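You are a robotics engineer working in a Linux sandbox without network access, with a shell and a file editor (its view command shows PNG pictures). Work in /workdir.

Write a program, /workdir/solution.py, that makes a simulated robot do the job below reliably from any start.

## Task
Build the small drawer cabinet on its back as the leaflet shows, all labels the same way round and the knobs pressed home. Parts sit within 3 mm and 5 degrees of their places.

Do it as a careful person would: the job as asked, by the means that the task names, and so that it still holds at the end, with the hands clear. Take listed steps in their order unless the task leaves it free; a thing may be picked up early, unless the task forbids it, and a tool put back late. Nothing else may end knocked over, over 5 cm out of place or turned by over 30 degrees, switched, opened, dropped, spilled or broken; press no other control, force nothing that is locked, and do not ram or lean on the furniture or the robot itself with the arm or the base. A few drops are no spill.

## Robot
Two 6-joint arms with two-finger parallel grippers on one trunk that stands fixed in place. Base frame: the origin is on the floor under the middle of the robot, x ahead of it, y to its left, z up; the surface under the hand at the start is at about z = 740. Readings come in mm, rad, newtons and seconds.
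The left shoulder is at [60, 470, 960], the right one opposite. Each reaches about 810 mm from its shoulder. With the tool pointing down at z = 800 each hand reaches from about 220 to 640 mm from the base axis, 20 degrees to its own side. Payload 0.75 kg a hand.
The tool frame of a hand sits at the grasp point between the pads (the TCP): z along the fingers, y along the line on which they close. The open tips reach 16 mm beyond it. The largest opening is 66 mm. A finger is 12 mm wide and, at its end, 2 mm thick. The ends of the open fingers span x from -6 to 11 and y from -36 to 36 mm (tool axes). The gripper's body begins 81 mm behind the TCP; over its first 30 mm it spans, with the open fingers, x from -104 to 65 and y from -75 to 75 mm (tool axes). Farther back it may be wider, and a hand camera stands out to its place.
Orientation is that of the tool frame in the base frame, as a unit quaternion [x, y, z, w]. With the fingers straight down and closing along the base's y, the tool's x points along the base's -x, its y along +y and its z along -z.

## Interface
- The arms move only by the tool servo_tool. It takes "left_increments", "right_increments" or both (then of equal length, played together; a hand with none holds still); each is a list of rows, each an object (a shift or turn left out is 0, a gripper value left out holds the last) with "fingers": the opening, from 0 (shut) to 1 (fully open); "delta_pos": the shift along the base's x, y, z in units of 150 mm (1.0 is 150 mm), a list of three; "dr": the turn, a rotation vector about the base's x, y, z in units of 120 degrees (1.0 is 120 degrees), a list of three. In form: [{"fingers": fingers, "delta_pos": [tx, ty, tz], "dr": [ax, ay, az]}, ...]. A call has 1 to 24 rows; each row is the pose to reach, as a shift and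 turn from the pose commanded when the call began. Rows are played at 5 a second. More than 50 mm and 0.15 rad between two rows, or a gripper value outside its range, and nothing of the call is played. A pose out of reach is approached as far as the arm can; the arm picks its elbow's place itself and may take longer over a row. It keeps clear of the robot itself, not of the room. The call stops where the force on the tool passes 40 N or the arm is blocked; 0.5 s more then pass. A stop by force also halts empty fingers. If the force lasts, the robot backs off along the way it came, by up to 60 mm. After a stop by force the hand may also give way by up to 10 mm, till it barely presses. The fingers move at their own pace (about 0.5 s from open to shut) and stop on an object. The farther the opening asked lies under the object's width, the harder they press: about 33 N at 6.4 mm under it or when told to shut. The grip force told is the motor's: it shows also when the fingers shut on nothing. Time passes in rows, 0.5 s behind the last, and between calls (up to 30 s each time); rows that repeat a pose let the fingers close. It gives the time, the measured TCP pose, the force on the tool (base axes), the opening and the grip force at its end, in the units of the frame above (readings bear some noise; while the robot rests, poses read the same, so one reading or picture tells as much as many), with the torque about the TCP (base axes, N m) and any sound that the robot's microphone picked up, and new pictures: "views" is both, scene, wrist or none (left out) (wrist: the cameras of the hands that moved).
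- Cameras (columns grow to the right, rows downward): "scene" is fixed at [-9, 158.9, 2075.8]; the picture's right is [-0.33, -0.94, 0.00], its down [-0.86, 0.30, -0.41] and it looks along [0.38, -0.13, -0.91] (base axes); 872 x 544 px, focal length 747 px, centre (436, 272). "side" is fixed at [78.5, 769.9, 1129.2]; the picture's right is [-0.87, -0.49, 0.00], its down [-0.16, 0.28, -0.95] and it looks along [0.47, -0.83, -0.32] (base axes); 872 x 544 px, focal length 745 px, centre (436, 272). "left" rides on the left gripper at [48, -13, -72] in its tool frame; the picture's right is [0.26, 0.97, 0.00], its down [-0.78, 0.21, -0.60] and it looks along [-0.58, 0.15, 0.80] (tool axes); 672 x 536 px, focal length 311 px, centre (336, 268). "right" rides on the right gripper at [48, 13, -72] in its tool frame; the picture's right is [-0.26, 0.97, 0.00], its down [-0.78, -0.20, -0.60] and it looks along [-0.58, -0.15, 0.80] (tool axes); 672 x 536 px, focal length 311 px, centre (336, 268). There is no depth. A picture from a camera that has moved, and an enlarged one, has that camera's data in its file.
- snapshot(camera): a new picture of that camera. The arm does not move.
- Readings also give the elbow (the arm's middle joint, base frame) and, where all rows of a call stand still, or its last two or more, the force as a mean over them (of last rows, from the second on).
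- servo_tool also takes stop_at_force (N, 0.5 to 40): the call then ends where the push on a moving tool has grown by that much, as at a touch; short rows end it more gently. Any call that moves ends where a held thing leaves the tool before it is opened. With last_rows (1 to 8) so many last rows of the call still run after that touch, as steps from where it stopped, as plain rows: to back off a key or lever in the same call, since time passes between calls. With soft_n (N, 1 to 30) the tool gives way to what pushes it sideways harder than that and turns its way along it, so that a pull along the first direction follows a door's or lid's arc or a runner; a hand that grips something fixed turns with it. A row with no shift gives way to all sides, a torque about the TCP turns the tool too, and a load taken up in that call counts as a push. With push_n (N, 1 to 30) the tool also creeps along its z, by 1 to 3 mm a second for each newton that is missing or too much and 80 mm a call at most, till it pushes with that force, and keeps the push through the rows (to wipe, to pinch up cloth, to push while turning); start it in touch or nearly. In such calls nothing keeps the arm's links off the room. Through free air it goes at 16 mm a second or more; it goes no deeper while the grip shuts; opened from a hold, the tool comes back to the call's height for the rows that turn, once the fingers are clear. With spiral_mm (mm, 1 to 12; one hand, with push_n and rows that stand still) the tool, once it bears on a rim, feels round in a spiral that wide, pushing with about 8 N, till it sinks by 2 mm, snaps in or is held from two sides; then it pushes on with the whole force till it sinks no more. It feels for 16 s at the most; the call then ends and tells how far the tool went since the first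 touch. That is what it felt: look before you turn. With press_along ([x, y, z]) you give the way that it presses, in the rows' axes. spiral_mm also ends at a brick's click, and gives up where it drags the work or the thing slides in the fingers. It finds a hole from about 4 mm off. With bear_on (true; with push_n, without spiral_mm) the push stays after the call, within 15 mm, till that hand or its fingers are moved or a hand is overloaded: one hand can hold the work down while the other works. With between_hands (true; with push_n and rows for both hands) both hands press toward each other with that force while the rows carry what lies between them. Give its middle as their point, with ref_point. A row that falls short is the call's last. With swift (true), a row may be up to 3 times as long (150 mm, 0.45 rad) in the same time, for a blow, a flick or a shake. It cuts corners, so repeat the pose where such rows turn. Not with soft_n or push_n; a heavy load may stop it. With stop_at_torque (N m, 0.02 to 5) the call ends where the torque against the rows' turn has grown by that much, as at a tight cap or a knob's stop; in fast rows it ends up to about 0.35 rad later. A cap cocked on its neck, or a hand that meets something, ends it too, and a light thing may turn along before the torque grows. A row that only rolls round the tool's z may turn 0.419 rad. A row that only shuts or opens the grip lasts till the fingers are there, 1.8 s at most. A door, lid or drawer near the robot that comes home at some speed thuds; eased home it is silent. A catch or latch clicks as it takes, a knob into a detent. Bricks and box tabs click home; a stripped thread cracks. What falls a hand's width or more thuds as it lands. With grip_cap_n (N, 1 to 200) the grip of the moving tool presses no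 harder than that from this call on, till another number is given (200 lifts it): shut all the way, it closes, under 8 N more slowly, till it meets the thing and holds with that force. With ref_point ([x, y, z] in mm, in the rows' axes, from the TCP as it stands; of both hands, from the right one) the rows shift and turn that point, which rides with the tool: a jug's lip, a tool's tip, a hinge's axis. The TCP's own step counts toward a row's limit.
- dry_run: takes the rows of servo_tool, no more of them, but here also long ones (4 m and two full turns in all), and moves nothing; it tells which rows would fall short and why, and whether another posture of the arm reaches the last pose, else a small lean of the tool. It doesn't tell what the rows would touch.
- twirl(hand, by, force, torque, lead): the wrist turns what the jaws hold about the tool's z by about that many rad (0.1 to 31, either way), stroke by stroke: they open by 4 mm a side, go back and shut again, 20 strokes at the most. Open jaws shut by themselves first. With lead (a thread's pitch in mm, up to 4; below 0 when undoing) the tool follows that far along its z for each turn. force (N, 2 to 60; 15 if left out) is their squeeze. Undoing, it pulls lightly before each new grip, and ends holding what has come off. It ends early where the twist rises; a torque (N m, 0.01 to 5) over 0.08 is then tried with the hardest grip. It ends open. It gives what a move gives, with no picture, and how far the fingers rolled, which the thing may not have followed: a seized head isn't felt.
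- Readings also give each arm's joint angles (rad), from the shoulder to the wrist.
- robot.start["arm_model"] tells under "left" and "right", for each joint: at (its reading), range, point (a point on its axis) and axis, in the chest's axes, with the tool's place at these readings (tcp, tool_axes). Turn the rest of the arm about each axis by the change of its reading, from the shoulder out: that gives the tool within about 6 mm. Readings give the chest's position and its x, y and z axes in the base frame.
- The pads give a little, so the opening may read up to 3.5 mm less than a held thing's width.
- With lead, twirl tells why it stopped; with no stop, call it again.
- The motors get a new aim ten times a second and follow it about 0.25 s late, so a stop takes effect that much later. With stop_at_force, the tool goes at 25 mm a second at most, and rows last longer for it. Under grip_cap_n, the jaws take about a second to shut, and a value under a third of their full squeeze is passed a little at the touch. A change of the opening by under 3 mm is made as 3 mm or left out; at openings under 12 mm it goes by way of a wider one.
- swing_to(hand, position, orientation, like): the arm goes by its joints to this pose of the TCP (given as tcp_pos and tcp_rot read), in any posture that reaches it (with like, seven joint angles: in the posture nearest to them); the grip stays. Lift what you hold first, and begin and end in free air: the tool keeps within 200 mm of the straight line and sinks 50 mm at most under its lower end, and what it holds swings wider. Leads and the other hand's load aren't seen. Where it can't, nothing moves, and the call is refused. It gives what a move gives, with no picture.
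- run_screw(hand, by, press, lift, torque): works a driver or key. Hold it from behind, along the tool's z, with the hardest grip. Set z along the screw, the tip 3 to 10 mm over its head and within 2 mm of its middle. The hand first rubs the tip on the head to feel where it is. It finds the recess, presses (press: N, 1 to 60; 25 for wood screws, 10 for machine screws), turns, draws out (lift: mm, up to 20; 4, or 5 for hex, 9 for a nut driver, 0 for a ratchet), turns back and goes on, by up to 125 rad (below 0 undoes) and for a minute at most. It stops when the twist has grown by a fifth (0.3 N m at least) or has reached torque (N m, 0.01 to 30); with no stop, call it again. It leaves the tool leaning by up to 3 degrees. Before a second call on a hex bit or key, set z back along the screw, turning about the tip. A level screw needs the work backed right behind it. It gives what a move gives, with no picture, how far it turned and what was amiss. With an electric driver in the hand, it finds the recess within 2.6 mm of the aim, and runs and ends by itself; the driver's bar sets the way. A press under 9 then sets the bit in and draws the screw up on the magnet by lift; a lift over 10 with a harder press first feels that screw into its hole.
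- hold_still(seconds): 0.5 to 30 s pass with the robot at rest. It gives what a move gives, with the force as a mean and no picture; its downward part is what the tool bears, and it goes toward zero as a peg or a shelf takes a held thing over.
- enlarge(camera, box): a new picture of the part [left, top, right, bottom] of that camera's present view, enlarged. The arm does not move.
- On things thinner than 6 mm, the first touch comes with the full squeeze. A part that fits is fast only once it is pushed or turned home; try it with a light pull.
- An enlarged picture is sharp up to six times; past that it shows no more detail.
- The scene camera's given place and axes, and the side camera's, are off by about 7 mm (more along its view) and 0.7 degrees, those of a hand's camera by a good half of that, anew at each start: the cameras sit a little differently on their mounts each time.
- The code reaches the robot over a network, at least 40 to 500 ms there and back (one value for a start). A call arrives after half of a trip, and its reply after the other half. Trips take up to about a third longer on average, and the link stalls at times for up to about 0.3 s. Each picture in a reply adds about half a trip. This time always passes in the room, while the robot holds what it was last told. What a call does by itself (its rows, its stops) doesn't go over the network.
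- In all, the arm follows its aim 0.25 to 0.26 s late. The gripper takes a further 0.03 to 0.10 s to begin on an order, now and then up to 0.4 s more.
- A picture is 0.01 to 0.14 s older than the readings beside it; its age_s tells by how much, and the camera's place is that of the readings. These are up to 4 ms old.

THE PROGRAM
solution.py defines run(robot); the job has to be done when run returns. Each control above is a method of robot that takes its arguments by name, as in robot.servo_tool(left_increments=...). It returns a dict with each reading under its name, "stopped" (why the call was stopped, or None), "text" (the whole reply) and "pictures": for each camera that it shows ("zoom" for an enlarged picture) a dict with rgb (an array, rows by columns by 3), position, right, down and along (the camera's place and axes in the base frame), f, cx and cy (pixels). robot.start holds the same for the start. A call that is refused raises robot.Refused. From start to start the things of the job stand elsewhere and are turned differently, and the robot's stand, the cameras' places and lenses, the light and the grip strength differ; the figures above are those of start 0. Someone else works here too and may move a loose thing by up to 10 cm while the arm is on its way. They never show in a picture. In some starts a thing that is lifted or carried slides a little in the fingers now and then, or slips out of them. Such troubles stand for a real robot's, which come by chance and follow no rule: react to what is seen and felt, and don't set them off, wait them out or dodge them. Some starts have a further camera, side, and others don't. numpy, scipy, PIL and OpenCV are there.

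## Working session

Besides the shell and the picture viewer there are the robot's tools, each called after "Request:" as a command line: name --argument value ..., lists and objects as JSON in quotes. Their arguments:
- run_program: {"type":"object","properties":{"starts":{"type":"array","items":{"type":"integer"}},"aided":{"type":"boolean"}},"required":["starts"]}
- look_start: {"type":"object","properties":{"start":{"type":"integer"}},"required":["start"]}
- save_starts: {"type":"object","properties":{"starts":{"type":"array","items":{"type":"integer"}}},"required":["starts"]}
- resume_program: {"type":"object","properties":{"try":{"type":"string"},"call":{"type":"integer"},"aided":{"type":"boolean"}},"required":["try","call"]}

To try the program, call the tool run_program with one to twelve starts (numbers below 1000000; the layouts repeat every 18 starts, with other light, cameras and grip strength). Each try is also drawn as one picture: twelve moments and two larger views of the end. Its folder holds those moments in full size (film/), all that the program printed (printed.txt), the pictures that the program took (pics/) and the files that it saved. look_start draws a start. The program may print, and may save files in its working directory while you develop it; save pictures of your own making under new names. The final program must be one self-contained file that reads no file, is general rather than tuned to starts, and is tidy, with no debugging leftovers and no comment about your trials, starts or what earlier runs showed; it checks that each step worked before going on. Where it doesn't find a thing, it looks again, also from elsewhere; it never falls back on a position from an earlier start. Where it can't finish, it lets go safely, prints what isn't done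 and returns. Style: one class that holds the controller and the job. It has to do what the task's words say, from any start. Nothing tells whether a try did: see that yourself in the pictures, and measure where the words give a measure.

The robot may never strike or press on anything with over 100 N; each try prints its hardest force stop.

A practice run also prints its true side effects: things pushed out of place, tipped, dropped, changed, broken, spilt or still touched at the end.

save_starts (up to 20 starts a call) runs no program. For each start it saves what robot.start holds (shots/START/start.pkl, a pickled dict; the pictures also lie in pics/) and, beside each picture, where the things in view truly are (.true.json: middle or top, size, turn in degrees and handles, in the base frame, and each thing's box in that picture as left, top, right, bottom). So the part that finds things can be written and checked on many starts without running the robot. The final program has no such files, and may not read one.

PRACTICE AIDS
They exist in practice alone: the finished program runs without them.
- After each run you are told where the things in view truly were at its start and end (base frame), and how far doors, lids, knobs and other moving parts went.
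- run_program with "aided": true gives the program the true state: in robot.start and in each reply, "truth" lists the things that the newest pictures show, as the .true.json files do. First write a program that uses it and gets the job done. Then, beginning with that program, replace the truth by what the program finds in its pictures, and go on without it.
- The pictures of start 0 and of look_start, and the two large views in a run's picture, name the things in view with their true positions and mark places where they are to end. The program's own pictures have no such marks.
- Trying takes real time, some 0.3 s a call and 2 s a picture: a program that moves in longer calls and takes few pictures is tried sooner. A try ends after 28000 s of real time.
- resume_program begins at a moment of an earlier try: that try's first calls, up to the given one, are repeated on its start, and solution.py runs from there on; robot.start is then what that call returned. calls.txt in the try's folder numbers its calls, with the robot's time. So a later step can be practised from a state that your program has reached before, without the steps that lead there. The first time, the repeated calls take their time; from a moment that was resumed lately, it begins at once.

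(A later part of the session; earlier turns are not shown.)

```bash
cd /workdir && cat p/d_see.py p/e_find.py
```

```text
    # ------------------------------------------------------------------------ pictures

    @staticmethod
    def camera_pose(picture):
        axes = np.column_stack([picture["right"], picture["down"], picture["along"]])
        return pose(spin(unspin(axes)), picture["position"])

    @staticmethod
    def lens(picture):
        return np.array([[picture["f"], 0, picture["cx"] - 0.5], [0, picture["f"], picture["cy"] - 0.5], [0, 0, 1]])

    @staticmethod
    def project(lens, camera, points):
        rays = apply(inv(camera), points) @ lens.T
        return rays[..., :2] / np.maximum(rays[..., 2:], 1.0)

    def shoot(self, arm, points=None):
        """A view from the arm's camera, enlarged around these points if any are given."""
        share = 1.0
        if points is not None:
            pixels = np.clip(self.project(arm.lens, arm.tool.local @ arm.mount, points), 0, arm.frame)
            share = max(((np.ptp(pixels, axis=0) + 30) / arm.frame).max(), 0.25)
        if share < 0.85:
            size = arm.frame * share
            corner = np.clip((pixels.min(0) + pixels.max(0) - size) / 2, 0, arm.frame - size)
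            box = np.r_[corner, corner + size].astype(int).tolist()
            picture = self.robot.enlarge(camera=arm.name, box=box)["pictures"]["zoom"]
        else:
            picture = self.robot.snapshot(camera=arm.name)["pictures"][arm.name]
        told = self.inverse(arm, self.camera_pose(picture) @ inv(arm.told_mount))
        arm.q = told + arm.offsets
        arm.tool.local = self.tool_at(arm, arm.q)
        lens = self.lens(picture)
        zoom = lens[0, 0] / arm.lens[0, 0]
        rgb = np.asarray(picture["rgb"], np.uint8)
        arms = [np.delete(self.arm_boxes(arm, arm.q), -4, 0), self.arm_boxes(self.other(arm), self.other(arm).q)]
        return self.node(arm.tool.local @ arm.mount, rgb=rgb, lens=lens, zoom=zoom, told=told,
                         smooth=cv2.GaussianBlur(rgb.astype(np.float32), (0, 0), 0.7),
                         screens=grown(np.concatenate(arms), 1.0))

    def look(self, arm, points, azimuths=range(0, 360, 30), elevations=(55, 70, 85), distances=(220, 280),
             cost=None, share=0.8, zoom=False):
        """Takes the hand's camera to where it sees most of these points, and returns its view."""
        centre = (points.min(0) + points.max(0)) / 2
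        azimuth, elevation, distance, roll = grid(azimuths, elevations, distances, range(0, 360, 20))
        cameras = (flat(*centre, azimuth) @ turn(Y, 90 - elevation) @ shift(z=distance)
                   @ turn(X, 180) @ turn(Z, roll) @ turn(X, -19))
        qs = self.angles(arm, cameras @ inv(arm.mount))
        pixels = self.project(arm.lens, cameras, points)
        framed = ((pixels > 12) & (pixels < arm.frame - 12)).all(-1)
        costs = (abs(qs - arm.q) * (1, 1, 1, 0.5, 0.5, 0.25)).sum(1) if cost is None else cost(qs, cameras)
        costs = costs + 3 * (1 - framed.mean(1)) - 0.5 * self.ease(arm, qs)
        options = np.nonzero((self.ease(arm, qs) > 0.05) & (framed.mean(1) >= share))[0]
        options = options[np.argsort(costs[options])][:400]
        solid = [self.world(t) @ t.shape.solid for t in self.things]
        solid.append(self.arm_boxes(self.other(arm), self.other(arm).q))
        ranked = []
        for k in options[self.clearance(arm, qs[options]) > 20] if len(options) else ():
            screens = np.concatenate(solid + [np.delete(self.arm_boxes(arm, qs[k]), -4, 0)])
            seen = (framed[k] & ~hidden(at(cameras[k]), points, screens)).mean()
            if seen >= share:
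                ranked.append((costs[k] - 3 * seen, k))
            if len(ranked) >= 25:
                break
        for _, k in sorted(ranked)[:3]:
            if self.route(arm, qs[k]) is not None:
                self.travel(arm, qs[k])
                return self.shoot(arm, points if zoom else None)
        return None

    # ------------------------------------------------------------------------ fitting edges

    def edge_samples(self, view, thing, screens, width):
        """Searches the picture across each visible bit of the thing's edges."""
        camera, shape, T = self.world(view), thing.shape, self.world(thing)
        points = apply(T, shape.points)
        pixels = self.project(view.lens, camera, points)
        keep = np.nonzero(((pixels > 3) & (pixels < np.array(view.rgb.shape[1::-1]) - 4)).all(1))[0]
        keep = keep[~hidden(at(camera), points[keep], screens)]
        if not len(keep):
            return None
        points, pixels = points[keep], pixels[keep]
        along, bright = (self.project(view.lens, camera, points + 0.1 * d[keep] @ T[:3, :3].T) - pixels
                         for d in (shape.along, shape.bright))
        along /= norm(along)[:, None] + 1e-12
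        across = along[:, ::-1] * (1, -1)
        sign = np.sign((bright * across).sum(1))[:, None]
        steps = np.arange(-width - 1, width + 2)
        profile = 0
        for aside in (-1.5, 0, 1.5):
            line = (pixels[:, None] + steps[:, None] * across[:, None] + aside * along[:, None]).astype(np.float32)
            profile = profile + cv2.remap(view.smooth, line, None, cv2.INTER_LINEAR, borderMode=cv2.BORDER_REPLICATE)
        slope = (profile[:, 2:] - profile[:, :-2]) / 6
        slope = np.where(sign != 0, np.maximum(slope.mean(2) * sign, 0), np.sqrt((slope ** 2).mean(2)))
        before, after = np.roll(slope, 1, 1), np.roll(slope, -1, 1)
        peak = (slope >= before) & (slope > after) & (slope > 2.5)
        peak[:, [0, -1]] = False
        place = steps[1:-1] + peak * 0.5 * (before - after) / np.minimum(before - 2 * slope + after, -1e-6)
        index = np.arange(2 * width + 1)
        lower = np.maximum.accumulate(np.where(peak, index, -999), 1)
        upper = np.minimum.accumulate(np.where(peak, index, 999)[:, ::-1], 1)[:, ::-1]
        nearest = np.clip(np.where(index - lower <= upper - index, lower, upper), 0, 2 * width)
        local = apply(inv(camera), points)
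        pull = np.c_[across, -(across * local[:, :2]).sum(1) / local[:, 2]] * view.lens[0, 0] / local[:, 2:]
        return Record(view=view, thing=thing, index=keep, points=points, pull=pull @ camera[:3, :3].T,
                      place=np.take_along_axis(place, nearest, 1),
                      weight=np.take_along_axis(peak * slope / (slope + 10), nearest, 1))

    def fit(self, views, things, free, rounds=NEAR, among=()):
        """Moves the free nodes, given with their freedoms, until the things' edges match the views.

        Leaves in each thing the share of its visible edges that match, and returns the information matrix.
        """
        priors = [node.local for node, _ in free]
        sigma = np.concatenate([s for _, s in free])
        stiffness = np.diag(sigma ** -2.0)
        everything = {id(t): t for t in [*self.things, *things, *among]}.values()
        for thing in things:
            thing.match, thing.shown = 0.0, 0
        for width, guesses, spread, tolerances in rounds:
            solid = np.concatenate([self.world(t) @ t.shape.solid for t in everything])
            found = [self.edge_samples(v, t, np.concatenate([solid, v.screens]), width) for v in views for t in things]
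            found = [s for s in found if s]
            if not found:
                return stiffness
            J = np.vstack([np.hstack([
                (self.rides_on(s.thing, node) - self.rides_on(s.view, node))
                * np.hstack([s.pull @ T[:3, :3], np.cross(s.points - at(T), s.pull) @ T[:3, :3]])
                for node, T in ((n, self.world(n)) for n, _ in free)]) for s in found])
            place, weight = np.vstack([s.place for s in found]), np.vstack([s.weight for s in found])
            prior = np.concatenate([untwist(inv(node.local) @ p) for (node, _), p in zip(free, priors)])
            x = self.random.normal(size=(guesses, len(sigma))) * sigma * spread * (np.arange(guesses) > 0)[:, None]
            for tolerance in tolerances + (None,):
                moved = x @ J.T
                cell = np.arange(len(J)), np.clip(np.rint(moved).astype(int) + width, 0, 2 * width)
                miss, strength = place[cell] - moved, weight[cell]
                if tolerance:
                    w = strength * np.maximum(0, 1 - (miss / tolerance) ** 2) ** 2 / (tolerance ** 2 / 4 + 0.25)
                    information = np.array([(J.T * row) @ J for row in w]) + stiffness
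                    x = x + np.linalg.solve(information, ((w * miss) @ J + (prior - x) @ stiffness)[..., None])[..., 0]
            agreement = strength * np.maximum(0, 1 - (miss / tolerances[-1]) ** 2)
            best = (agreement.sum(1) - 0.5 * (((x - prior) / sigma) ** 2).sum(1)).argmax()
            for (node, _), six in zip(free, x[best].reshape(-1, 6)):
                node.local = node.local @ twist(six)
        owners = np.concatenate([[id(s.thing)] * len(s.points) for s in found])
        for thing in things:
            hits = agreement[best][owners == id(thing)] > 0.1
            thing.match, thing.shown = hits.sum() / max(len(hits), 1), len(hits)
        return information[best]

    # ------------------------------------------------------------------------ searching

    def veiled(self, view, image, screens):
        """The image with what these boxes cover marked as unknown."""
        height, width = image.shape[:2]
        v, u = grid(np.arange(0, height, 4) + 1.5, np.arange(0, width, 4) + 1.5)
        camera = self.world(view)
        far = apply(camera, 900 * np.c_[u, v, np.ones(len(u))] @ np.linalg.inv(view.lens).T)
        mask = hidden(at(camera), far, screens).reshape(-(-height // 4), -1).repeat(4, 0).repeat(4, 1)
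        mask = cv2.dilate(mask[:height, :width].astype(np.uint8), np.ones((5, 5), np.uint8))
        return np.where(mask, np.nan, image).astype(np.float32)

    def brightness(self, view, blur):
        red = cv2.GaussianBlur(view.smooth[..., 0], (0, 0), blur * view.zoom)
        return self.veiled(view, 2.5 * np.log(red + 10), view.screens)

    def lookup(self, view, image, poses, points):
        """The image's values where the points of each pose appear."""
        cameras = (view.lens @ (inv(self.world(view)) @ poses)[:, :3]).astype(np.float32)
        rays = (cameras.reshape(-1, 4) @ np.c_[points, np.ones(len(points))].T.astype(np.float32))
        rays = rays.reshape(len(poses), 3, -1)
        depth = np.maximum(rays[:, 2], 1)
        return cv2.remap(image, rays[:, 0] / depth, rays[:, 1] / depth, cv2.INTER_NEAREST, borderValue=np.nan)

    def contrast(self, views, images, poses, pairs):
        """For each pose, how much brighter the first point of each pair is than the second (-1 to 1)."""
        total = np.zeros(len(poses))
        for view, image in zip(views, images):
            for k in range(0, len(poses), 8000):
                values = self.lookup(view, image, poses[k:k + 8000], pairs.reshape(-1, 3))
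                total[k:k + 8000] += np.nansum(np.clip(values[:, ::2] - values[:, 1::2], -1, 1), 1)
        return total / len(pairs) / len(views)

    def climb(self, score, T, sigma, rounds=5, count=200):
        """Improves a pose by random steps that shrink."""
        for k in range(rounds):
            steps = self.random.normal(size=(count, 6)) * sigma * 0.7 ** k
            steps[0] = 0
            values = score(T @ twist(steps))
            T = T @ twist(steps[values.argmax()])
        return T, values.max()

    def peaks(self, score, poses, sigma, count, apart=25.0):
        """The best few distinct poses, improved, with their scores, best first."""
        values, found = score(poses), []
        for _ in range(count):
            best = poses[values.argmax()]
            values[(norm(at(poses) - at(best)) < apart) & (norm((poses - best)[:, :3, 0]) < 0.4)] = -np.inf
            found.append(self.climb(score, best, sigma))
        return sorted(found, key=lambda f: -f[1])

    # ------------------------------------------------------------------------ calibration

    def search_board(self, view):
        """Poses at which the board may lie in this view, best first."""
        pairs = [((x, s * 92, 12), (x, s * 107, 12)) for x in range(-80, 81, 16) for s in (-1, 1)]
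        for y, s in zip(*grid(range(-80, 81, 20), (-1, 1))):
            pairs += [((s * 106, y, 12), (s * 119, y, 12)), ((s * 84, y, 12), (s * GROOVE_X, y, 12))]
        pairs, images = np.array(pairs, float), [self.brightness(view, 2.5)]
        x, y, angle = grid(range(250, 680, 8), range(-280, 220, 8), range(0, 180, 6))
        found = self.peaks(lambda poses: self.contrast([view], images, poses, pairs),
                           flat(x, y, TABLE, angle), freedom(6, 0.04, 8), 4)
        return [T for T, _ in found]

    @staticmethod
    def weights(information):
        spread = 0.25 * np.linalg.inv(information) + np.diag(freedom(0.3, 0.0012) ** 2)
        return np.linalg.inv(np.linalg.cholesky(spread))

    def sight_fingertips(self, arm, views):
        """Measures the camera's pose against the open fingers, the only things that stay dark in all views."""
        view = self.node(arm.mount, lens=arm.lens, rgb=views[0].rgb, screens=np.zeros((0, 4, 4)),
                         smooth=np.percentile([v.smooth for v in views], 80, axis=0).astype(np.float32))
        tips = self.node(np.eye(4), shape=FINGERTIPS)
        information = self.fit([view], [tips], [(view, freedom(4, 0.008, 8))], WIDE)
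        if tips.match > 0.6:
            arm.tips_sighting = Record(seen=view.local, weights=self.weights(information))
            if self.solve_calibration() is None:
                arm.tips_sighting = None

    def sight_board(self, arm, view, guesses, rounds):
        """Measures the camera's pose against the board, as one more fact for the calibration."""
        best, kept = None, self.board.local
        for T in guesses:
            self.board.local = T
            camera = view.local
            information = self.fit([view], [self.board], [(view, freedom(8, 0.03))], rounds)
            if self.board.match > 0.6 and self.board.shown > 150 and (best is None or self.board.match > best[0]):
                best = self.board.match, T, inv(T) @ view.local, information
            view.local = camera
        self.board.local = kept
        if best is None:
            return False
        _, T, seen, information = best
        if not self.sightings:
            self.board.local = flat(*at(T)[:2], TABLE, heading(T[:3, 0]))
        elif T[:3, 0] @ kept[:3, 0] < 0:
            seen = turn(Z, 180) @ seen
        self.sightings.append(Record(arm=arm, told=view.told, seen=seen, weights=self.weights(information)))
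        if self.solve_calibration() is None:
            self.sightings.pop()
            return False
        return True

    def solve_calibration(self):
        """Finds each arm's joint offsets, camera mount and base, and the board, from all sightings."""
        sigma = np.tile(np.r_[OFFSET_SPREAD, freedom(2.5, 0.005, 5), freedom(2, 0.004, 3, 0.006)], 2)
        board = self.board.local

        def unpack(x, arm):
            offsets, mount, base = (x[3:] * sigma).reshape(2, 3, 6)[int(arm is self.right)]
            about = pose(place=arm.shoulder)
            return offsets, arm.told_mount @ twist(mount), about @ twist(base) @ inv(about)

        def misfit(x):
            out = [x[3:]]
            for arm in self.arms:
                own = [s for s in self.sightings if s.arm is arm]
                if own:
                    offsets, mount, base = unpack(x, arm)
                    cameras = base @ self.forward(arm, np.array([s.told for s in own]) + offsets) @ mount
                    seen = board @ flat(x[0], x[1], 0, x[2]) @ np.array([s.seen for s in own])
                    out += [s.weights @ e for s, e in zip(own, untwist(inv(seen) @ cameras))]
                    if arm.tips_sighting:
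                        out.append(arm.tips_sighting.weights @ untwist(inv(arm.tips_sighting.seen) @ mount))
            return np.concatenate(out)

        x = least_squares(misfit, np.zeros(39), max_nfev=30).x
        if abs(misfit(x)).max() > 6:
            return None
        self.board.local = board @ flat(x[0], x[1], 0, x[2])
        for arm in self.arms:
            told, aim = arm.q - arm.offsets, arm.aim - arm.offsets
            arm.offsets, arm.mount, arm.base = unpack(x, arm)
            arm.q, arm.aim = told + arm.offsets, aim + arm.offsets
            arm.tool.local = self.tool_at(arm, arm.q)
        return misfit(x)

    def calibrate(self):
        """The arms are degrees off their readings: each looks at the board from many postures."""
        self.board = self.add_thing("board", BOARD, flat(450, -40, TABLE, 0))
        for arm in self.arms:
            self.park(self.other(arm))
            tried, seen = [], 0
            while seen < 8 and len(tried) < 16:
                points = apply(self.board.local @ shift(z=1), BOARD.points[::8])
                if tried:
                    def cost(qs, cameras):
                        return -3 * norm((qs[:, None] - np.array(tried)) * (2, 1.5, 1, 1, 1, 0.5)).min(1)
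                    view = self.look(arm, points, elevations=(45, 60, 75, 88), distances=(220, 270, 330),
                                     cost=cost, share=0.6)
                else:
                    view = self.look(arm, points, elevations=(65, 75), distances=(330,), share=0.6)
                tried.append(arm.q)
                if view and (seen and self.sight_board(arm, view, [self.board.local], WIDE)
                             or self.sight_board(arm, view, self.search_board(view), WIDE)):
                    seen += 1
                    self.album.append((arm, view))
            if seen < 4:
                raise Setback(f"the {arm.name} camera does not find the board")
            self.sight_fingertips(arm, [view for owner, view in self.album if owner is arm])

    # ------------------------------------------------------------------------ finding things

    def look_round(self, arm, spots):
        """Views of these patches of the table, each from a direction not used for it yet."""
        views = []
        self.park(self.other(arm))
        for x, y in spots:
            centre = np.array([x, y, TABLE + 50])
            used = [at(v.local) - centre for v in views[-2:]] or [Z]
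            used = np.array(used) / norm(used)[:, None]

            def cost(qs, cameras):
                ways = (at(cameras) - centre) / norm(at(cameras) - centre)[:, None]
                return 0.5 * abs(qs - arm.q).sum(1) + 8 * np.maximum((ways @ used.T).max(1), 0.85) - 2 * ways[:, 2]
            view = self.look(arm, centre + CUBE[::2] * (90, 90, 0), elevations=(50, 62, 75, 88),
                             distances=(260, 310), cost=cost, share=0.7)
            views += [view] if view else []
        return views


    def find_rack(self, views):
        """Finds the rack by the bright top edges of its panels, and tells the panels apart by their marks."""
        pairs = [((x, y, 98), (x, y + s * 11, 98)) for x, y, s in zip(*grid(range(-80, 81, 20), RACK_SLOTS, (-1, 1)))]
        pairs += [((s * 83, y, 98), (s * 103, y, 98)) for y in RACK_SLOTS for s in (-1, 1)] * 2
        pairs, images = np.array(pairs, float), [self.brightness(view, 2.0) for view in views]
        x, y, angle = grid(range(330, 620, 12), range(80, 420, 5), range(-40, 41, 4))
        found = self.peaks(lambda poses: self.contrast(views, images, poses, pairs),
                           flat(x, y, TABLE, angle), freedom(4, 0.03, 4, 0.001), 3)
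        images, wanted = [self.brightness(view, 0.3) for view in views], [SIDE] * 2 + [PLAIN] * 3 + [SLOTTED, UPRIGHT]
        for T, _ in found:
            rack = self.node(T)
            slots = [self.node(shift(y=y, z=RACK_FLOOR), rack, shape=PLAIN) for y in RACK_SLOTS]
            self.fit(views, slots, [(rack, freedom(8, 0.02, 3, 0.005))] + [(v, freedom(1, 0.003)) for v in views[1:]])
            table = []
            for slot in slots:
                options = {}
                for shape, angle in (PLAIN, 0), (SLOTTED, 0), (UPRIGHT, 0), (SIDE, 0), (SIDE, 180):
                    panel = self.node(self.world(slot) @ turn(Z, angle), shape=shape)
                    self.fit(views, [panel], [(panel, np.array([3, 0.7, 0.7, 0.01, 0.002, 0.005]))],
                             among=[s for s in slots if s is not slot])
                    panel.score = 2 * panel.match + self.contrast(views, images, panel.local[None], shape.marks)[0]
                    options.setdefault(shape.kind, []).append(panel)
                table.append([max(options[shape.kind], key=lambda p: p.score) for shape in wanted])
            rows, columns = linear_sum_assignment([[-panel.score for panel in row] for row in table])
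            panels = [table[r][c] for r, c in zip(rows, columns)]
            if min(panel.match for panel in panels) > 0.6:
                self.rack = self.add_thing("rack", RACK, rack.local)
                self.panels = [self.add_thing(p.shape.kind, p.shape, p.local) for p in panels]
                return True
        return False
```

```bash
cd /workdir && cat p/f_hand.py p/z_run.py devkit.py x/e3.py x/e4.py x/e5.py t/lag.py t/log.py tr.py mont.py
```

```text
    # ------------------------------------------------------------------------ taking hold

    def plan_grip(self, arm, thing, grips, ways, extra=0.0):
        """The best grip for taking the thing through one of these lists of poses: (grip, which list, merit)."""
        starts, ends = self.world(thing) @ grips.poses, np.asarray(ways)[:, None] @ grips.poses[:, None]
        qs = self.angles(arm, np.array([starts, starts @ shift(z=-APPROACH), shift(z=60) @ starts]))
        ease = np.minimum(self.ease(arm, qs).min(0), self.ease(arm, self.angles(arm, ends)).min(-1))
        merit = np.where(ease > 0, 2 * np.minimum(ease, 0.6) + 0.3 * ease - grips.cost, -np.inf) - np.c_[extra + np.zeros(len(ends))]
        hand, others = self.hand_boxes(grips.opening), self.obstacles(skip=[thing])
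        room = np.minimum(gap(starts[:, None] @ hand, others), gap(starts[:, None] @ PALM, self.world(thing) @ thing.shape.hull))
        merit += np.where(room > 1.5, 0.1 * np.minimum(room, 8), -np.inf)
        best = None, None, -np.inf
        for w, g in zip(*np.unravel_index(np.argsort(-merit, None)[:60], merit.shape)):
            if merit[w, g] > best[2]:
                room = gap(ends[w, g][:, None] @ hand, others).min()
                if room > 1.5 and merit[w, g] + 0.1 * min(room - 8, 0) > best[2]:
                    best = Record(**vars(grips), pose=grips.poses[g]), w, merit[w, g] + 0.1 * min(room - 8, 0)
        return best

    def take(self, arm, thing, grip):
        arm.fingers = FULL_OPENING
        self.travel(arm, self.angles(arm, self.world(thing) @ grip.pose @ shift(z=-APPROACH)))
        view = self.shoot(arm)
        self.fit([view], [thing], [(thing, freedom(3, 0.01, 2, 0.005))])
        if thing.match < 0.5:
            raise Setback(f"the {thing.name} is not where it was")
        T = self.world(thing) @ grip.pose
        near = T @ shift(z=-grip.near)
        self.glide(arm, near, fingers=grip.opening)
        self.settle(arm, near, tolerance=grip.tolerance)
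        self.glide(arm, T, stride=4, free=False)
        if norm(at(arm.tool.local) - at(T)) > 3:
            raise Setback(f"the fingers do not get round the {thing.name}")
        self.set_fingers(arm, 0)
        if not grip.width - 4.5 < arm.opening < grip.width + 3:
            raise Setback(f"the fingers missed the {thing.name}")
        arm.held, thing.parent, thing.local = thing, arm.tool, inv(grip.pose)
        return view

    def carry(self, arm, *poses, **options):
        """Moves the held thing along straight lines through these poses."""
        return self.glide(arm, *(T @ inv(arm.held.local) for T in poses), **options)

    def let_go(self, arm, opening, parent=None):
        thing = arm.held
        self.attach(thing, parent)
        arm.held = None
        self.set_fingers(arm, opening)
        self.glide(arm, arm.tool.local @ shift(z=-40))

    # ------------------------------------------------------------------------ fitting parts in

    @staticmethod
    def leaning(shape, signs, steps):
        """Poses of a part, counted from its place, that lead with one bottom corner.

        Each step gives how far the part dips toward that corner lengthwise and crosswise and swings
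        about it (degrees), and the corner's shift outward, lengthwise and crosswise, and upward (mm).
        """
        (sx, sy), (pitch, roll, swing, x, y, z) = signs, np.transpose(steps)
        corner = shift(*(shape.size[:2] / 2 * signs))
        return flat(0, 0, z, 0) @ shift(sx * x, sy * y) @ corner @ turn(Z, swing) @ turn(Y, sx * pitch) @ turn(X, -sy * roll) @ inv(corner)

    def watch(self, arm, target):
        """Both cameras measure the held thing against the cabinet."""
        thing, observer = arm.held, self.other(arm)
        cabinet = [t for t in self.things if self.rides_on(t, self.board)]
        outside = thing.shape.size / 2 + 1.5
        rim = np.array([(x, y, 0) for x in np.linspace(-1, 1, 7) for y in (-1, 1)]) * outside
        points = np.concatenate([apply(self.world(thing), np.concatenate([rim, rim + Z * 40])), apply(target, rim)])
        view = self.look(observer, points, elevations=(25, 35, 45), distances=(220, 260, 300), share=0.4,
                         cost=lambda qs, cameras: 0.2 * abs(qs - observer.q).sum(1))
        views = [view] * bool(view) + [self.shoot(arm)]
        self.fit(views, [thing] + cabinet, [(thing, freedom(3, 0.03)), (views[0], freedom(2, 0.006)),
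                                            (self.board, freedom(2, 0.008, 1.5, 0.003))])
        return views

def run(robot):
    CabinetBuilder(robot).build()


# ============================================================================ DEV ONLY
import pickle, time, os, traceback, glob
np.set_printoptions(precision=2, suppress=True, linewidth=200)
class Spy:
    def __init__(s, robot, n=0):
        s.r, s.start, s.Refused, s.n, s.log, s.truth, s.clock = robot, robot.start, robot.Refused, n, [], {}, 0
        s.note(robot.start)
    def note(s, r):
        s.clock = r.get('clock', s.clock)
        if r.get('truth'): s.truth = r['truth']
    def __getattr__(s, name):
        def call(**kw):
            s.n += 1
            r = getattr(s.r, name)(**kw); s.note(r)
            s.log.append(dict(n=s.n, name=name, r={k: v for k, v in r.items() if k not in ('pictures', 'arm_model')}))
            if r.get('stopped'): print(f'[{s.n}] STOPPED', r['stopped'])
            for line in r['text'].split('\n'):
                if line.strip() and line.split(':')[0] not in r and 'picture' not in line and not r.get('stopped'): print(f'[{s.n}] text:', line[:200])
            return r
        return call
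def strip(v):
    d = dict(vars(v)); d.pop('smooth', None); d['rgb'] = cv2.imencode('.png', d['rgb'])[1]; d['local'] = d['local'] if d['parent'] is None else d['parent'].local @ d['local']; d['parent'] = None; return d
def unstrip(d):
    v = Record(**d); v.rgb = cv2.imdecode(d['rgb'], 1); v.smooth = cv2.GaussianBlur(v.rgb.astype(np.float32), (0, 0), 0.7); return v
def montage(name, ims, nc=2, sc=1.0):
    ims = [cv2.resize(i, None, fx=sc, fy=sc, interpolation=cv2.INTER_AREA) if sc != 1 else i for i in ims]
    h = max(i.shape[0] for i in ims); w = max(i.shape[1] for i in ims); W = np.zeros((h * ((len(ims) + nc - 1) // nc), w * nc, 3), np.uint8)
    for k, i in enumerate(ims): W[(k // nc) * h:(k // nc) * h + i.shape[0], (k % nc) * w:(k % nc) * w + i.shape[1]] = i
    cv2.imwrite(name, W[..., ::-1])
SHAPES = {k: v for k, v in list(globals().items()) if isinstance(v, Record) and hasattr(v, 'hull')}
class Pk(pickle.Pickler):
    def persistent_id(s, o):
        for k, v in SHAPES.items():
            if o is v: return ('shape', k)
    def reducer_override(s, o):
        return NotImplemented
class Upk(pickle.Unpickler):
    def persistent_load(s, p): return SHAPES[p[1]]
class Dev(CabinetBuilder):
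    def say(s, *a): print(f'[{s.robot.n} t={s.robot.clock:.0f} cpu={time.process_time():.0f}]', *a, flush=True)
    def play(s, arm, path, *a, **k):
        q0=arm.q; r=CabinetBuilder.play(s, arm, path, *a, **k)
        s.robot.log[-1]['m']=dict(arm=arm.name,sent=arm.sent,read=arm.q-arm.offsets,q0=q0-arm.offsets,slack=arm.slack,aim=arm.aim-arm.offsets,held=bool(arm.held))
        return r
    def checkpoint(s, name, **extra):
        d = {k: v for k, v in vars(s).items() if k != 'robot'}; d['_n'] = s.robot.n; d['_x'] = extra; d['_truth'] = s.robot.truth
        with open(f'ck_{name}.pkl', 'wb') as f: Pk(f).dump(d)
        s.say('checkpoint', name)
    @classmethod
    def restore(cls, path, robot=None):
        s = cls.__new__(cls); s.__dict__.update(Upk(open(path, 'rb')).load())
        s.robot = Spy(robot, s._n) if robot else Record(n=0, clock=0)
        return s
    def draw(s, view, things=None, scale=1, screens=False):
        im = cv2.resize(view.rgb, None, fx=scale, fy=scale, interpolation=cv2.INTER_CUBIC)
        things = s.things if things is None else things
        solid = np.concatenate([s.world(t) @ t.shape.solid for t in list(s.things) + list(things)] + [view.screens])
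        for t in things:
            e = s.edge_samples(view, t, solid, 3)
            if e:
                ok = (abs(e.place[:, 3]) < 1.3) & (e.weight[:, 3] > 0)
                for p, o in zip(s.project(view.lens, s.world(view), e.points), ok):
                    cv2.circle(im, tuple(int(((c + .5) * scale - .5) * 16) for c in p), 14, (255, 0, 255) if o else (0, 255, 255), -1, cv2.LINE_AA, 4)
        if screens:
            for box in apply(inv(s.world(view)) @ view.screens, CUBE):
                if box[:, 2].min() > 3:
                    p = box @ view.lens.T; cv2.polylines(im, [cv2.convexHull((p[:, :2] / p[:, 2:] * scale).astype(np.int32))], True, (255, 128, 0), 1)
        return im
def run(robot):
    d = Dev.restore(RESUME, robot) if RESUME else Dev(Spy(robot))
    try: experiment(d)
    except Exception: traceback.print_exc(); d.say('FAILED'); d.checkpoint('fail')
    pickle.dump(d.robot.log, open('log.pkl', 'wb'))
RESUME = None
def experiment(d):
    L,R=d.left,d.right
    if not RESUME:
        d.calibrate(); d.album=[]
        r=d.solve_calibration(); d.say('cal',len(d.sightings),abs(r).max(),at(d.board.local),[a.tips_sighting and untwist(inv(a.tips_sighting.seen)@a.mount) for a in d.arms],untwist(inv(L.told_mount)@L.mount))
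        d.park(d.right)
        pts=np.array([470,240,836])+CUBE[::2]*(100,120,0)
        V=[d.look(d.left,pts,elevations=(75,88),distances=(240,280),share=0.7)]
        q0=d.left.q
        V.append(d.look(d.left,pts,elevations=(65,75,88),distances=(240,280),share=0.7,cost=lambda qs,c:-np.minimum(abs(qs[:,5]-q0[5]),1.5)*2))
        d.say(d.find_rack(V))
        d.unexplored=boxes((570,1000,-230,330,TABLE,1100),(180,1000,-900,-150,TABLE,850))
        d.checkpoint('rack')
    if d.board.local[0,1]<0: d.board.local=d.board.local@turn(Z,180)
    B=d.board; goal=flat(335,5,TABLE,-103)
    g=pinches(range(-70,71,10),(-25,-15,0,15,25),BOARD_TOP-0.5,10.7,17.5,12,0.7); g.poses=flat(-105.2,0,0,90)@g.poses
    grip,home,merit=d.plan_grip(L,B,g,[goal],(0,30))
    d.say(at(grip.pose),grip.pose[:3,2],merit)
    v=d.take(L,B,grip); d.say('opening',L.opening,B.match)
    ims=[d.draw(v,[])]
    ims.append(d.shoot(L).rgb)
    d.glide(L,goal@grip.pose,stride=4,free=False)
    d.say('at',at(d.world(B)),heading(d.world(B)[:3,0]),d.robot.log[-1]['r']['left_contact_force'],L.opening)
    ims.append(d.shoot(L).rgb)
    d.set_fingers(L,16.5); d.attach(B,None); L.held=None
    d.glide(L,L.tool.local@shift(z=-60)); d.set_fingers(L,66)
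    w=d.shoot(L); B.local=flat(*at(B.local)[:2],TABLE,heading(B.local[:3,0]))
    d.fit([w],[B],[(B,freedom(10,.1,1,.003))],WIDE); d.say('seen',at(B.local),heading(B.local[:3,0]),B.match)
    ims.append(d.draw(w))
    montage('e2.png',ims)
    d.checkpoint('moved')
SIDE_STEPS=[(4,14,-5,-4,13),(4,14,-5,-4,4),(4,14,2.5,2.5,2.5),(4,0,2,1.5,0),(0,0,1.5,0,-2.5),(0,0,0,0,-3)]
SG=[(a,b) for a in (-1,1) for b in (-1,1)]
def rel(d,t,home): return untwist(inv(d.board.local@home)@d.world(t))*[1,1,1,57.3,57.3,57.3]
def experiment(d):
    L,R=d.left,d.right; ims=[]
    for side,s in ((d.panels[1],1),(d.panels[5],-1)):
        home=flat(s*95.5,0,4,s*90)
        ways=[d.leaning(SIDE,sg,SIDE_STEPS) for sg in SG]
        grip,w,merit=d.plan_grip(L,side,pinches(range(-40,41,10),range(-35,36,5),96-14,9,24),d.board.local@home@np.array(ways))
        d.say(at(grip.pose),grip.pose[:3,2],merit,SG[w]); way=ways[w]
        d.take(L,side,grip)
        d.glide(L,shift(z=60)@L.tool.local)
        d.travel(L,d.angles(L,shift(z=12)@d.board.local@home@way[0]@inv(side.local)))
        before=side.local; V=d.watch(L,d.board.local@home@shift(z=9))
        d.say('in hand',untwist(inv(before)@side.local)*[1,1,1,57,57,57],side.match,d.board.match)
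        ims+=[d.draw(V[0])]
        P=d.board.local@home@way
        d.carry(L,P[0]); d.settle(L,P[0]@inv(side.local),apply(side.local,[(-89,0,0),(89,0,0)]))
        corner=np.r_[SIDE.size[:2]/2*SG[w],0]
        for k in range(1,len(P)):
            r=d.carry(L,P[k],stride=2,free=False)
            d.say(k,rel(d,side,home),apply(inv(d.board.local@home)@d.world(side),corner)[0]-corner,r['left_contact_force'])
            if k in (2,3,5): ims.append(d.shoot(R,apply(d.board.local@home,[(-95,0,0),(95,0,0),(0,0,30)])).rgb)
        d.let_go(L,24,d.board); side.local=home
        v=d.shoot(R); d.fit([v],[side,d.board],[(side,freedom(2,.02)),(v,freedom(3,.01))]); d.say('placed',rel(d,side,home),side.match); side.local=home
    montage('e2.png',ims,4,0.7)
    d.checkpoint('sides')
STEPS=[(5,0,0,-7,0,94),(5,0,0,-7,0,81),(5,0,0,0.5,0,81),(5,0,0,0.5,2.2,81),(5,0,0,0.5,-2.2,81),(5,0,0,0.5,0,81),(5,0,0,4.3,0,81),(0,0,0,4.3,0,81),(0,0,0,0,0,80),
       (0,0,.8,0,0,80),(0,0,-.8,0,0,80),(0,0,0,0,0,80),(0,0,0,0,0,60),(0,0,0,0,0,-3)]
SG=[(-1,1),(1,1)]
def rel(d,t,home): return untwist(inv(d.board.local@home)@d.world(t))*[1,1,1,57.3,57.3,57.3]
def experiment(d):
    L,R=d.left,d.right; ims=[]
    for p,y in ((0,-81),(3,-27),(6,81),(2,27)):
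        t=d.panels[p]
        homes=[flat(0,y,12,a) for a in (0,180) for sg in SG]; ways=[d.leaning(t.shape,sg,STEPS) for a in (0,180) for sg in SG]
        xs=[x for x in range(-40,41,10) if p!=2 or abs(x)>15]
        grip,w,merit=d.plan_grip(L,t,pinches(xs,range(-35,36,5),88-14,6,22),d.board.local@np.array(homes)[:,None]@np.array(ways)[:,[0,7,-1]])
        d.say(at(grip.pose),grip.pose[:3,2],merit,w); way=ways[w]; home=homes[w]
        d.take(L,t,grip)
        d.glide(L,shift(z=60)@L.tool.local)
        d.travel(L,d.angles(L,shift(z=12)@d.board.local@home@way[0]@inv(t.local)))
        before=t.local; V=d.watch(L,d.board.local@home@shift(z=89))
        d.say('in hand',untwist(inv(before)@t.local)*[1,1,1,57,57,57],t.match,d.board.match)
        ims+=[d.draw(V[0])]
        P=d.board.local@home@way
        d.carry(L,P[0]); d.settle(L,P[0]@inv(t.local),apply(t.local,[(-93,0,0),(93,0,0)]))
        corner=np.r_[t.shape.size[:2]/2*SG[w%2],0]
        for k in range(1,len(P)):
            r=d.carry(L,P[k],stride=2 if k<len(P)-1 else 5,free=False)
            if p==0 or k in (6,7,11,12,13): d.say(k,rel(d,t,home),apply(inv(d.board.local@home)@d.world(t),corner)[0]-corner,r['left_contact_force'])
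            if k in (2,6,11): ims.append(d.shoot(R,apply(d.board.local@home,[(-95,0,88),(95,0,88),(0,0,100)])).rgb)
        d.let_go(L,24,d.board); t.local=home
        v=d.shoot(R); d.fit([v],[x for x in d.things if d.rides_on(x,d.board)],[(t,freedom(2,.02)),(v,freedom(3,.01))]); d.say('placed',rel(d,t,home),t.match); t.local=home
        montage('e2.png',ims,4,0.7)
    d.checkpoint('panels')
import sys; sys.path.insert(0,'/workdir')
from lib import *
d=Dev.restore(glob.glob(sys.argv[1]+'/ck_*.pkl')[0]); lo,hi=int(sys.argv[2]),int(sys.argv[3])
B=inv(d.board.local)
for e in pickle.load(open(sys.argv[1]+'/log.pkl','rb')):
    m=e.get('m')
    if m and lo<=e['n']<=hi:
        a=getattr(d,m['arm']); A=B@d.tool_at(a,m['aim']+a.offsets); Q=B@d.tool_at(a,m['read']+a.offsets)
        print(e['n'],m['arm'][0],'aim',at(A),'err',at(Q)-at(A),np.degrees(unspin(Q[:3,:3]@A[:3,:3].T)),B[:3,:3]@e['r'][m['arm']+'_contact_force'])
import sys,pickle,numpy as np
np.set_printoptions(precision=1,suppress=True,linewidth=200)
a=sys.argv[2] if len(sys.argv)>2 else 'left'
lo=int(sys.argv[3]) if len(sys.argv)>3 else 0; hi=int(sys.argv[4]) if len(sys.argv)>4 else 99999
for e in pickle.load(open(sys.argv[1]+'/log.pkl','rb')):
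    r=e['r']; m=e.get('m')
    if 'clock' in r and lo<=e['n']<=hi and (not m or m['arm']==a): print(e['n'],e['name'][:5],r['clock'],r[a+'_tcp_pos'],r[a+'_contact_force'],r[a+'_opening'],*(((m['sent']-m['read'])*1e3,m['slack']) if m else ()))
from lib import *
import json
def truth(n):
    T={}
    for f in glob.glob(f'/workdir/shots/{n%18}/pics/*.true.json'):
        for t in json.load(open(f))['things']: T[(t['name'],tuple(t['centre']))]=t
    return list(T.values())
def load(n):
    d=Dev.restore(glob.glob(f'/workdir/runs/01[56]_start{n}/ck_survey.pkl')[0]); d.V={k:[unstrip(v) for v in vs] for k,vs in d._x.items()}; d._x=None
    d.off=at(d.board.local)-[t for t in truth(n) if 'board' in t['name']][0]['centre']; d.off[2]=0
    return d
STARTS=[0,1,2,4,6,8,10,12,13,14,15,17]
import sys
from PIL import Image
out=sys.argv[1]; nc=int(sys.argv[2]); sc=float(sys.argv[3]); fs=sys.argv[4:]
ims=[Image.open(f).convert('RGB') for f in fs]
w=int(max(i.size[0] for i in ims)*sc); h=int(max(i.size[1] for i in ims)*sc)
W=Image.new('RGB',(w*nc,h*((len(ims)+nc-1)//nc)))
for k,i in enumerate(ims):
    W.paste(i.resize((int(i.size[0]*sc),int(i.size[1]*sc)),Image.LANCZOS),((k%nc)*w,(k//nc)*h))
W.save(out)
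```

View /workdir/start0/pics/000_scene.png

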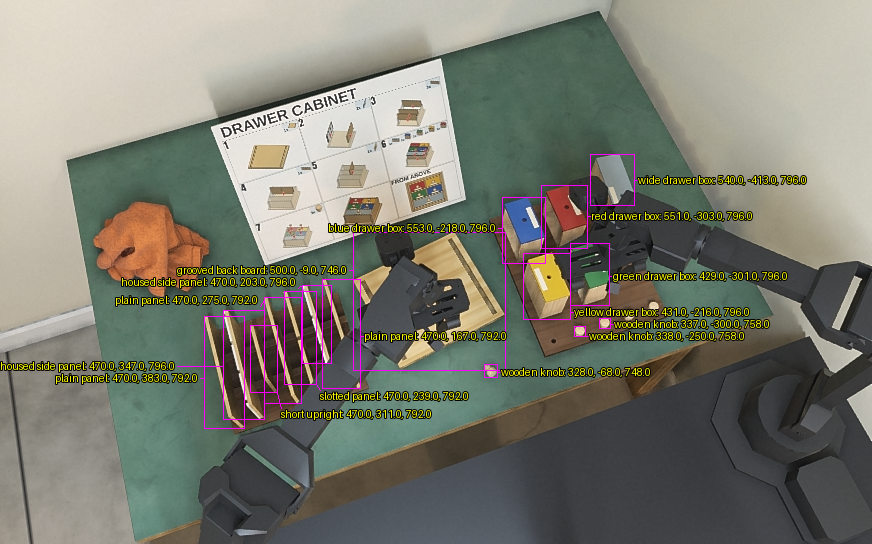

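```bash
cd /workdir && ls runs runs/022_start3 runs/022_start3/film && cat runs/022_start3/printed.txt | cut -c1-200 | tail -60
```

```text
runs:
002_start13
004_start0
005_start0
006_start11
007_start11
008_start3
009_start0
010_start0
011_start0
012_start0
013_start0
014_start0
015_start0
015_start1
015_start10
015_start12
015_start13
015_start14
015_start15
015_start17
015_start2
015_start4
015_start6
015_start8
016_start3
017_start3
018_start3
019_start11
019_start3
019_start7
020_start3
021_start3
022_start3

runs/022_start3:
calls.txt
ck_panels.pkl
e2.png
film
film.png
log.pkl
pics
printed.txt
solution.py

runs/022_start3/film:
00_189s.png
01_212s.png
02_225s.png
03_251s.png
04_280s.png
05_299s.png
06_332s.png
07_354s.png
08_394s.png
09_438s.png
10_465s.png
11_504s.png
[124 t=277 cpu=0] [-3.5  0.  86. ] [ 0. -0. -1.] 2.3 0
[140 t=304 cpu=1] in hand [ 2.96  0.18  1.65 -1.03  0.63 -0.22] 0.7796610169491526 0.9261083743842364
[142 t=308 cpu=1] 1 [ 7.1  -0.51 88.85 -0.12 -4.85  0.02] [ 7.44 -0.55 80.94] [0.3, -1.8, 2.4]
[143 t=310 cpu=1] 2 [ 0.15 -0.68 89.62 -0.08 -5.01 -0.04] [ 0.51 -0.62 81.45] [3.8, -8.7, -0.3]
[145 t=311 cpu=1] 3 [-0.24  1.73 89.15  0.12 -5.16 -0.12] [ 0.15  1.93 80.75] [-2.6, 6.2, -0.9]
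[146 t=313 cpu=1] 4 [-1.65  0.88 89.38  0.09 -4.99  0.04] [-1.29  0.82 81.24] [5.1, -8.9, -2.6]
[147 t=314 cpu=1] 5 [-1.32  0.87 88.3   0.18 -5.06  0.14] [-0.96  0.65 80.06] [-0.6, 1.5, 1.2]
[148 t=315 cpu=1] 6 [-3.66  0.37 88.68  0.19 -5.06 -0.27] [-3.28  0.82 80.44] [5.0, -9.7, -1.5]
[150 t=317 cpu=1] 7 [-4.03 -0.13 80.76  0.01 -0.17 -0.26] [-4.02  0.29 80.48] [-2.8, 5.4, -2.1]
[151 t=319 cpu=1] 8 [-1.61  0.47 79.67  0.06 -0.08  0.06] [-1.62  0.37 79.55] [-4.0, 8.9, -1.5]
[152 t=320 cpu=1] 9 [-1.35  1.99 80.11  0.25  0.19  0.95] [-1.39  0.44 80.44] [-3.7, 7.2, -1.4]
[153 t=321 cpu=1] 10 [-0.11 -0.42 80.7   0.16 -0.15 -0.43] [-0.09  0.28 80.47] [4.1, -9.9, -1.6]
[154 t=322 cpu=1] 11 [-1.42  0.08 79.72  0.02  0.24 -0.11] [-1.41  0.26 80.12] [-2.3, 6.1, -0.5]
[156 t=325 cpu=1] 12 [ 0.64  1.71 60.94  0.26 -0.2   0.14] [ 0.64  1.48 60.62] [0.1, -1.5, 2.7]
[157 t=328 cpu=1] 13 [ 3.84  1.45  1.85  0.38 -0.47 -0.12] [3.85 1.64 1.1 ] [0.5, -2.2, 7.4]
[160 t=332 cpu=1] placed [-0.49 -0.43 -0.13 -0.12 -0.11  0.16] 0.9838709677419355
[160 t=332 cpu=1] [ 3.5 -0.  86. ] [ 0.  0. -1.] 2.0961772799411618 3
[170 t=354 cpu=1] in hand [ 0.78  0.3   0.66  0.2  -0.65  0.03] 0.9403508771929825 0.8477157360406091
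[182 t=369 cpu=1] 6 [ 3.26  0.51 88.   -0.1   5.24 -0.09] [ 2.87  0.35 79.47] [6.7, -10.5, -0.5]
[184 t=371 cpu=1] 7 [ 4.21  0.3  78.5   0.12  0.02  0.02] [ 4.21  0.34 78.47] [-6.1, 10.0, -1.8]
[188 t=376 cpu=1] 11 [-0.96 -0.12 78.35 -0.21  0.14 -0.23] [-0.95 -0.49 78.11] [-2.0, 3.0, -0.1]
[190 t=379 cpu=1] 12 [-0.75 -0.21 57.78 -0.07  0.15 -0.22] [-0.74 -0.57 57.53] [0.4, -2.3, 2.4]
[191 t=382 cpu=1] 13 [-0.17 -0.31  0.16 -0.14  0.27  0.02] [-0.18 -0.28 -0.28] [-2.1, 3.9, 9.7]
[194 t=387 cpu=1] placed [1.54 0.23 0.29 0.9  1.06 0.27] 0.9857142857142858
[194 t=387 cpu=1] [17.39 -0.   84.08] [-0.34  0.   -0.94] 2.0767332864426447 3
[206 t=412 cpu=2] in hand [ 0.9   0.23  0.34  0.04 -0.05  0.23] 0.9669117647058824 0.5416666666666666
[216 t=425 cpu=2] 6 [ 3.85 -1.54 90.12 -0.34  5.2  -0.14] [ 3.47 -1.8  81.62] [10.0, -10.4, -0.9]
[218 t=427 cpu=2] 7 [ 4.94 -0.18 80.89 -0.08  0.11 -0.01] [ 4.94 -0.19 80.71] [-9.3, 9.3, -1.8]
[222 t=432 cpu=2] 11 [ 0.74 -1.66 78.97 -0.44 -0.11 -0.36] [ 0.76 -2.25 79.13] [6.3, -4.6, 1.9]
[224 t=435 cpu=2] 12 [ 2.06 -2.23 61.97 -0.36  0.23 -0.37] [ 2.07 -2.85 61.58] [2.0, -0.4, 3.4]
[225 t=438 cpu=2] 13 [ 2.78 -6.59  8.04 -1.02  0.76 -0.36] [ 2.79 -7.19  6.74] [1.2, 2.1, 11.5]
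[228 t=442 cpu=2] placed [ 0.31  0.28  0.7   0.    0.89 -1.06] 0.8914285714285715
[228 t=442 cpu=2] [-25.53   0.    85.21] [ 0.17 -0.   -0.98] 2.185309495699106 0
[241 t=474 cpu=2] in hand [-1.66  0.07 -0.25 -0.11  0.4   0.16] 0.9350282485875706 0.3959731543624161
[250 t=486 cpu=2] 6 [-2.98  0.62 91.06 -0.23 -5.06 -0.07] [-2.62  0.72 82.8 ] [8.3, -11.2, -0.9]
[252 t=488 cpu=2] 7 [-5.1  -0.04 81.19 -0.42 -0.07  0.16] [-5.11 -0.31 81.06] [-7.4, 9.0, -2.2]
[256 t=493 cpu=2] 11 [-0.58  0.89 82.23  0.04 -0.01  0.19] [-0.59  0.57 82.22] [-6.3, 8.5, -0.7]
[258 t=496 cpu=3] 12 [-0.17  0.89 60.61 -0.02  0.08  0.12] [-0.18  0.7  60.73] [1.6, -1.9, 2.2]
[259 t=499 cpu=3] 13 [-1.37  6.08  7.76  0.54 -0.64 -0.26] [-1.35  6.51  6.75] [0.0, 2.9, 13.1]
[262 t=504 cpu=3] placed [-0.36 -1.64  1.01 -1.56 -0.72 -1.37] 0.8258426966292135
[262 t=504 cpu=3] checkpoint panels
```

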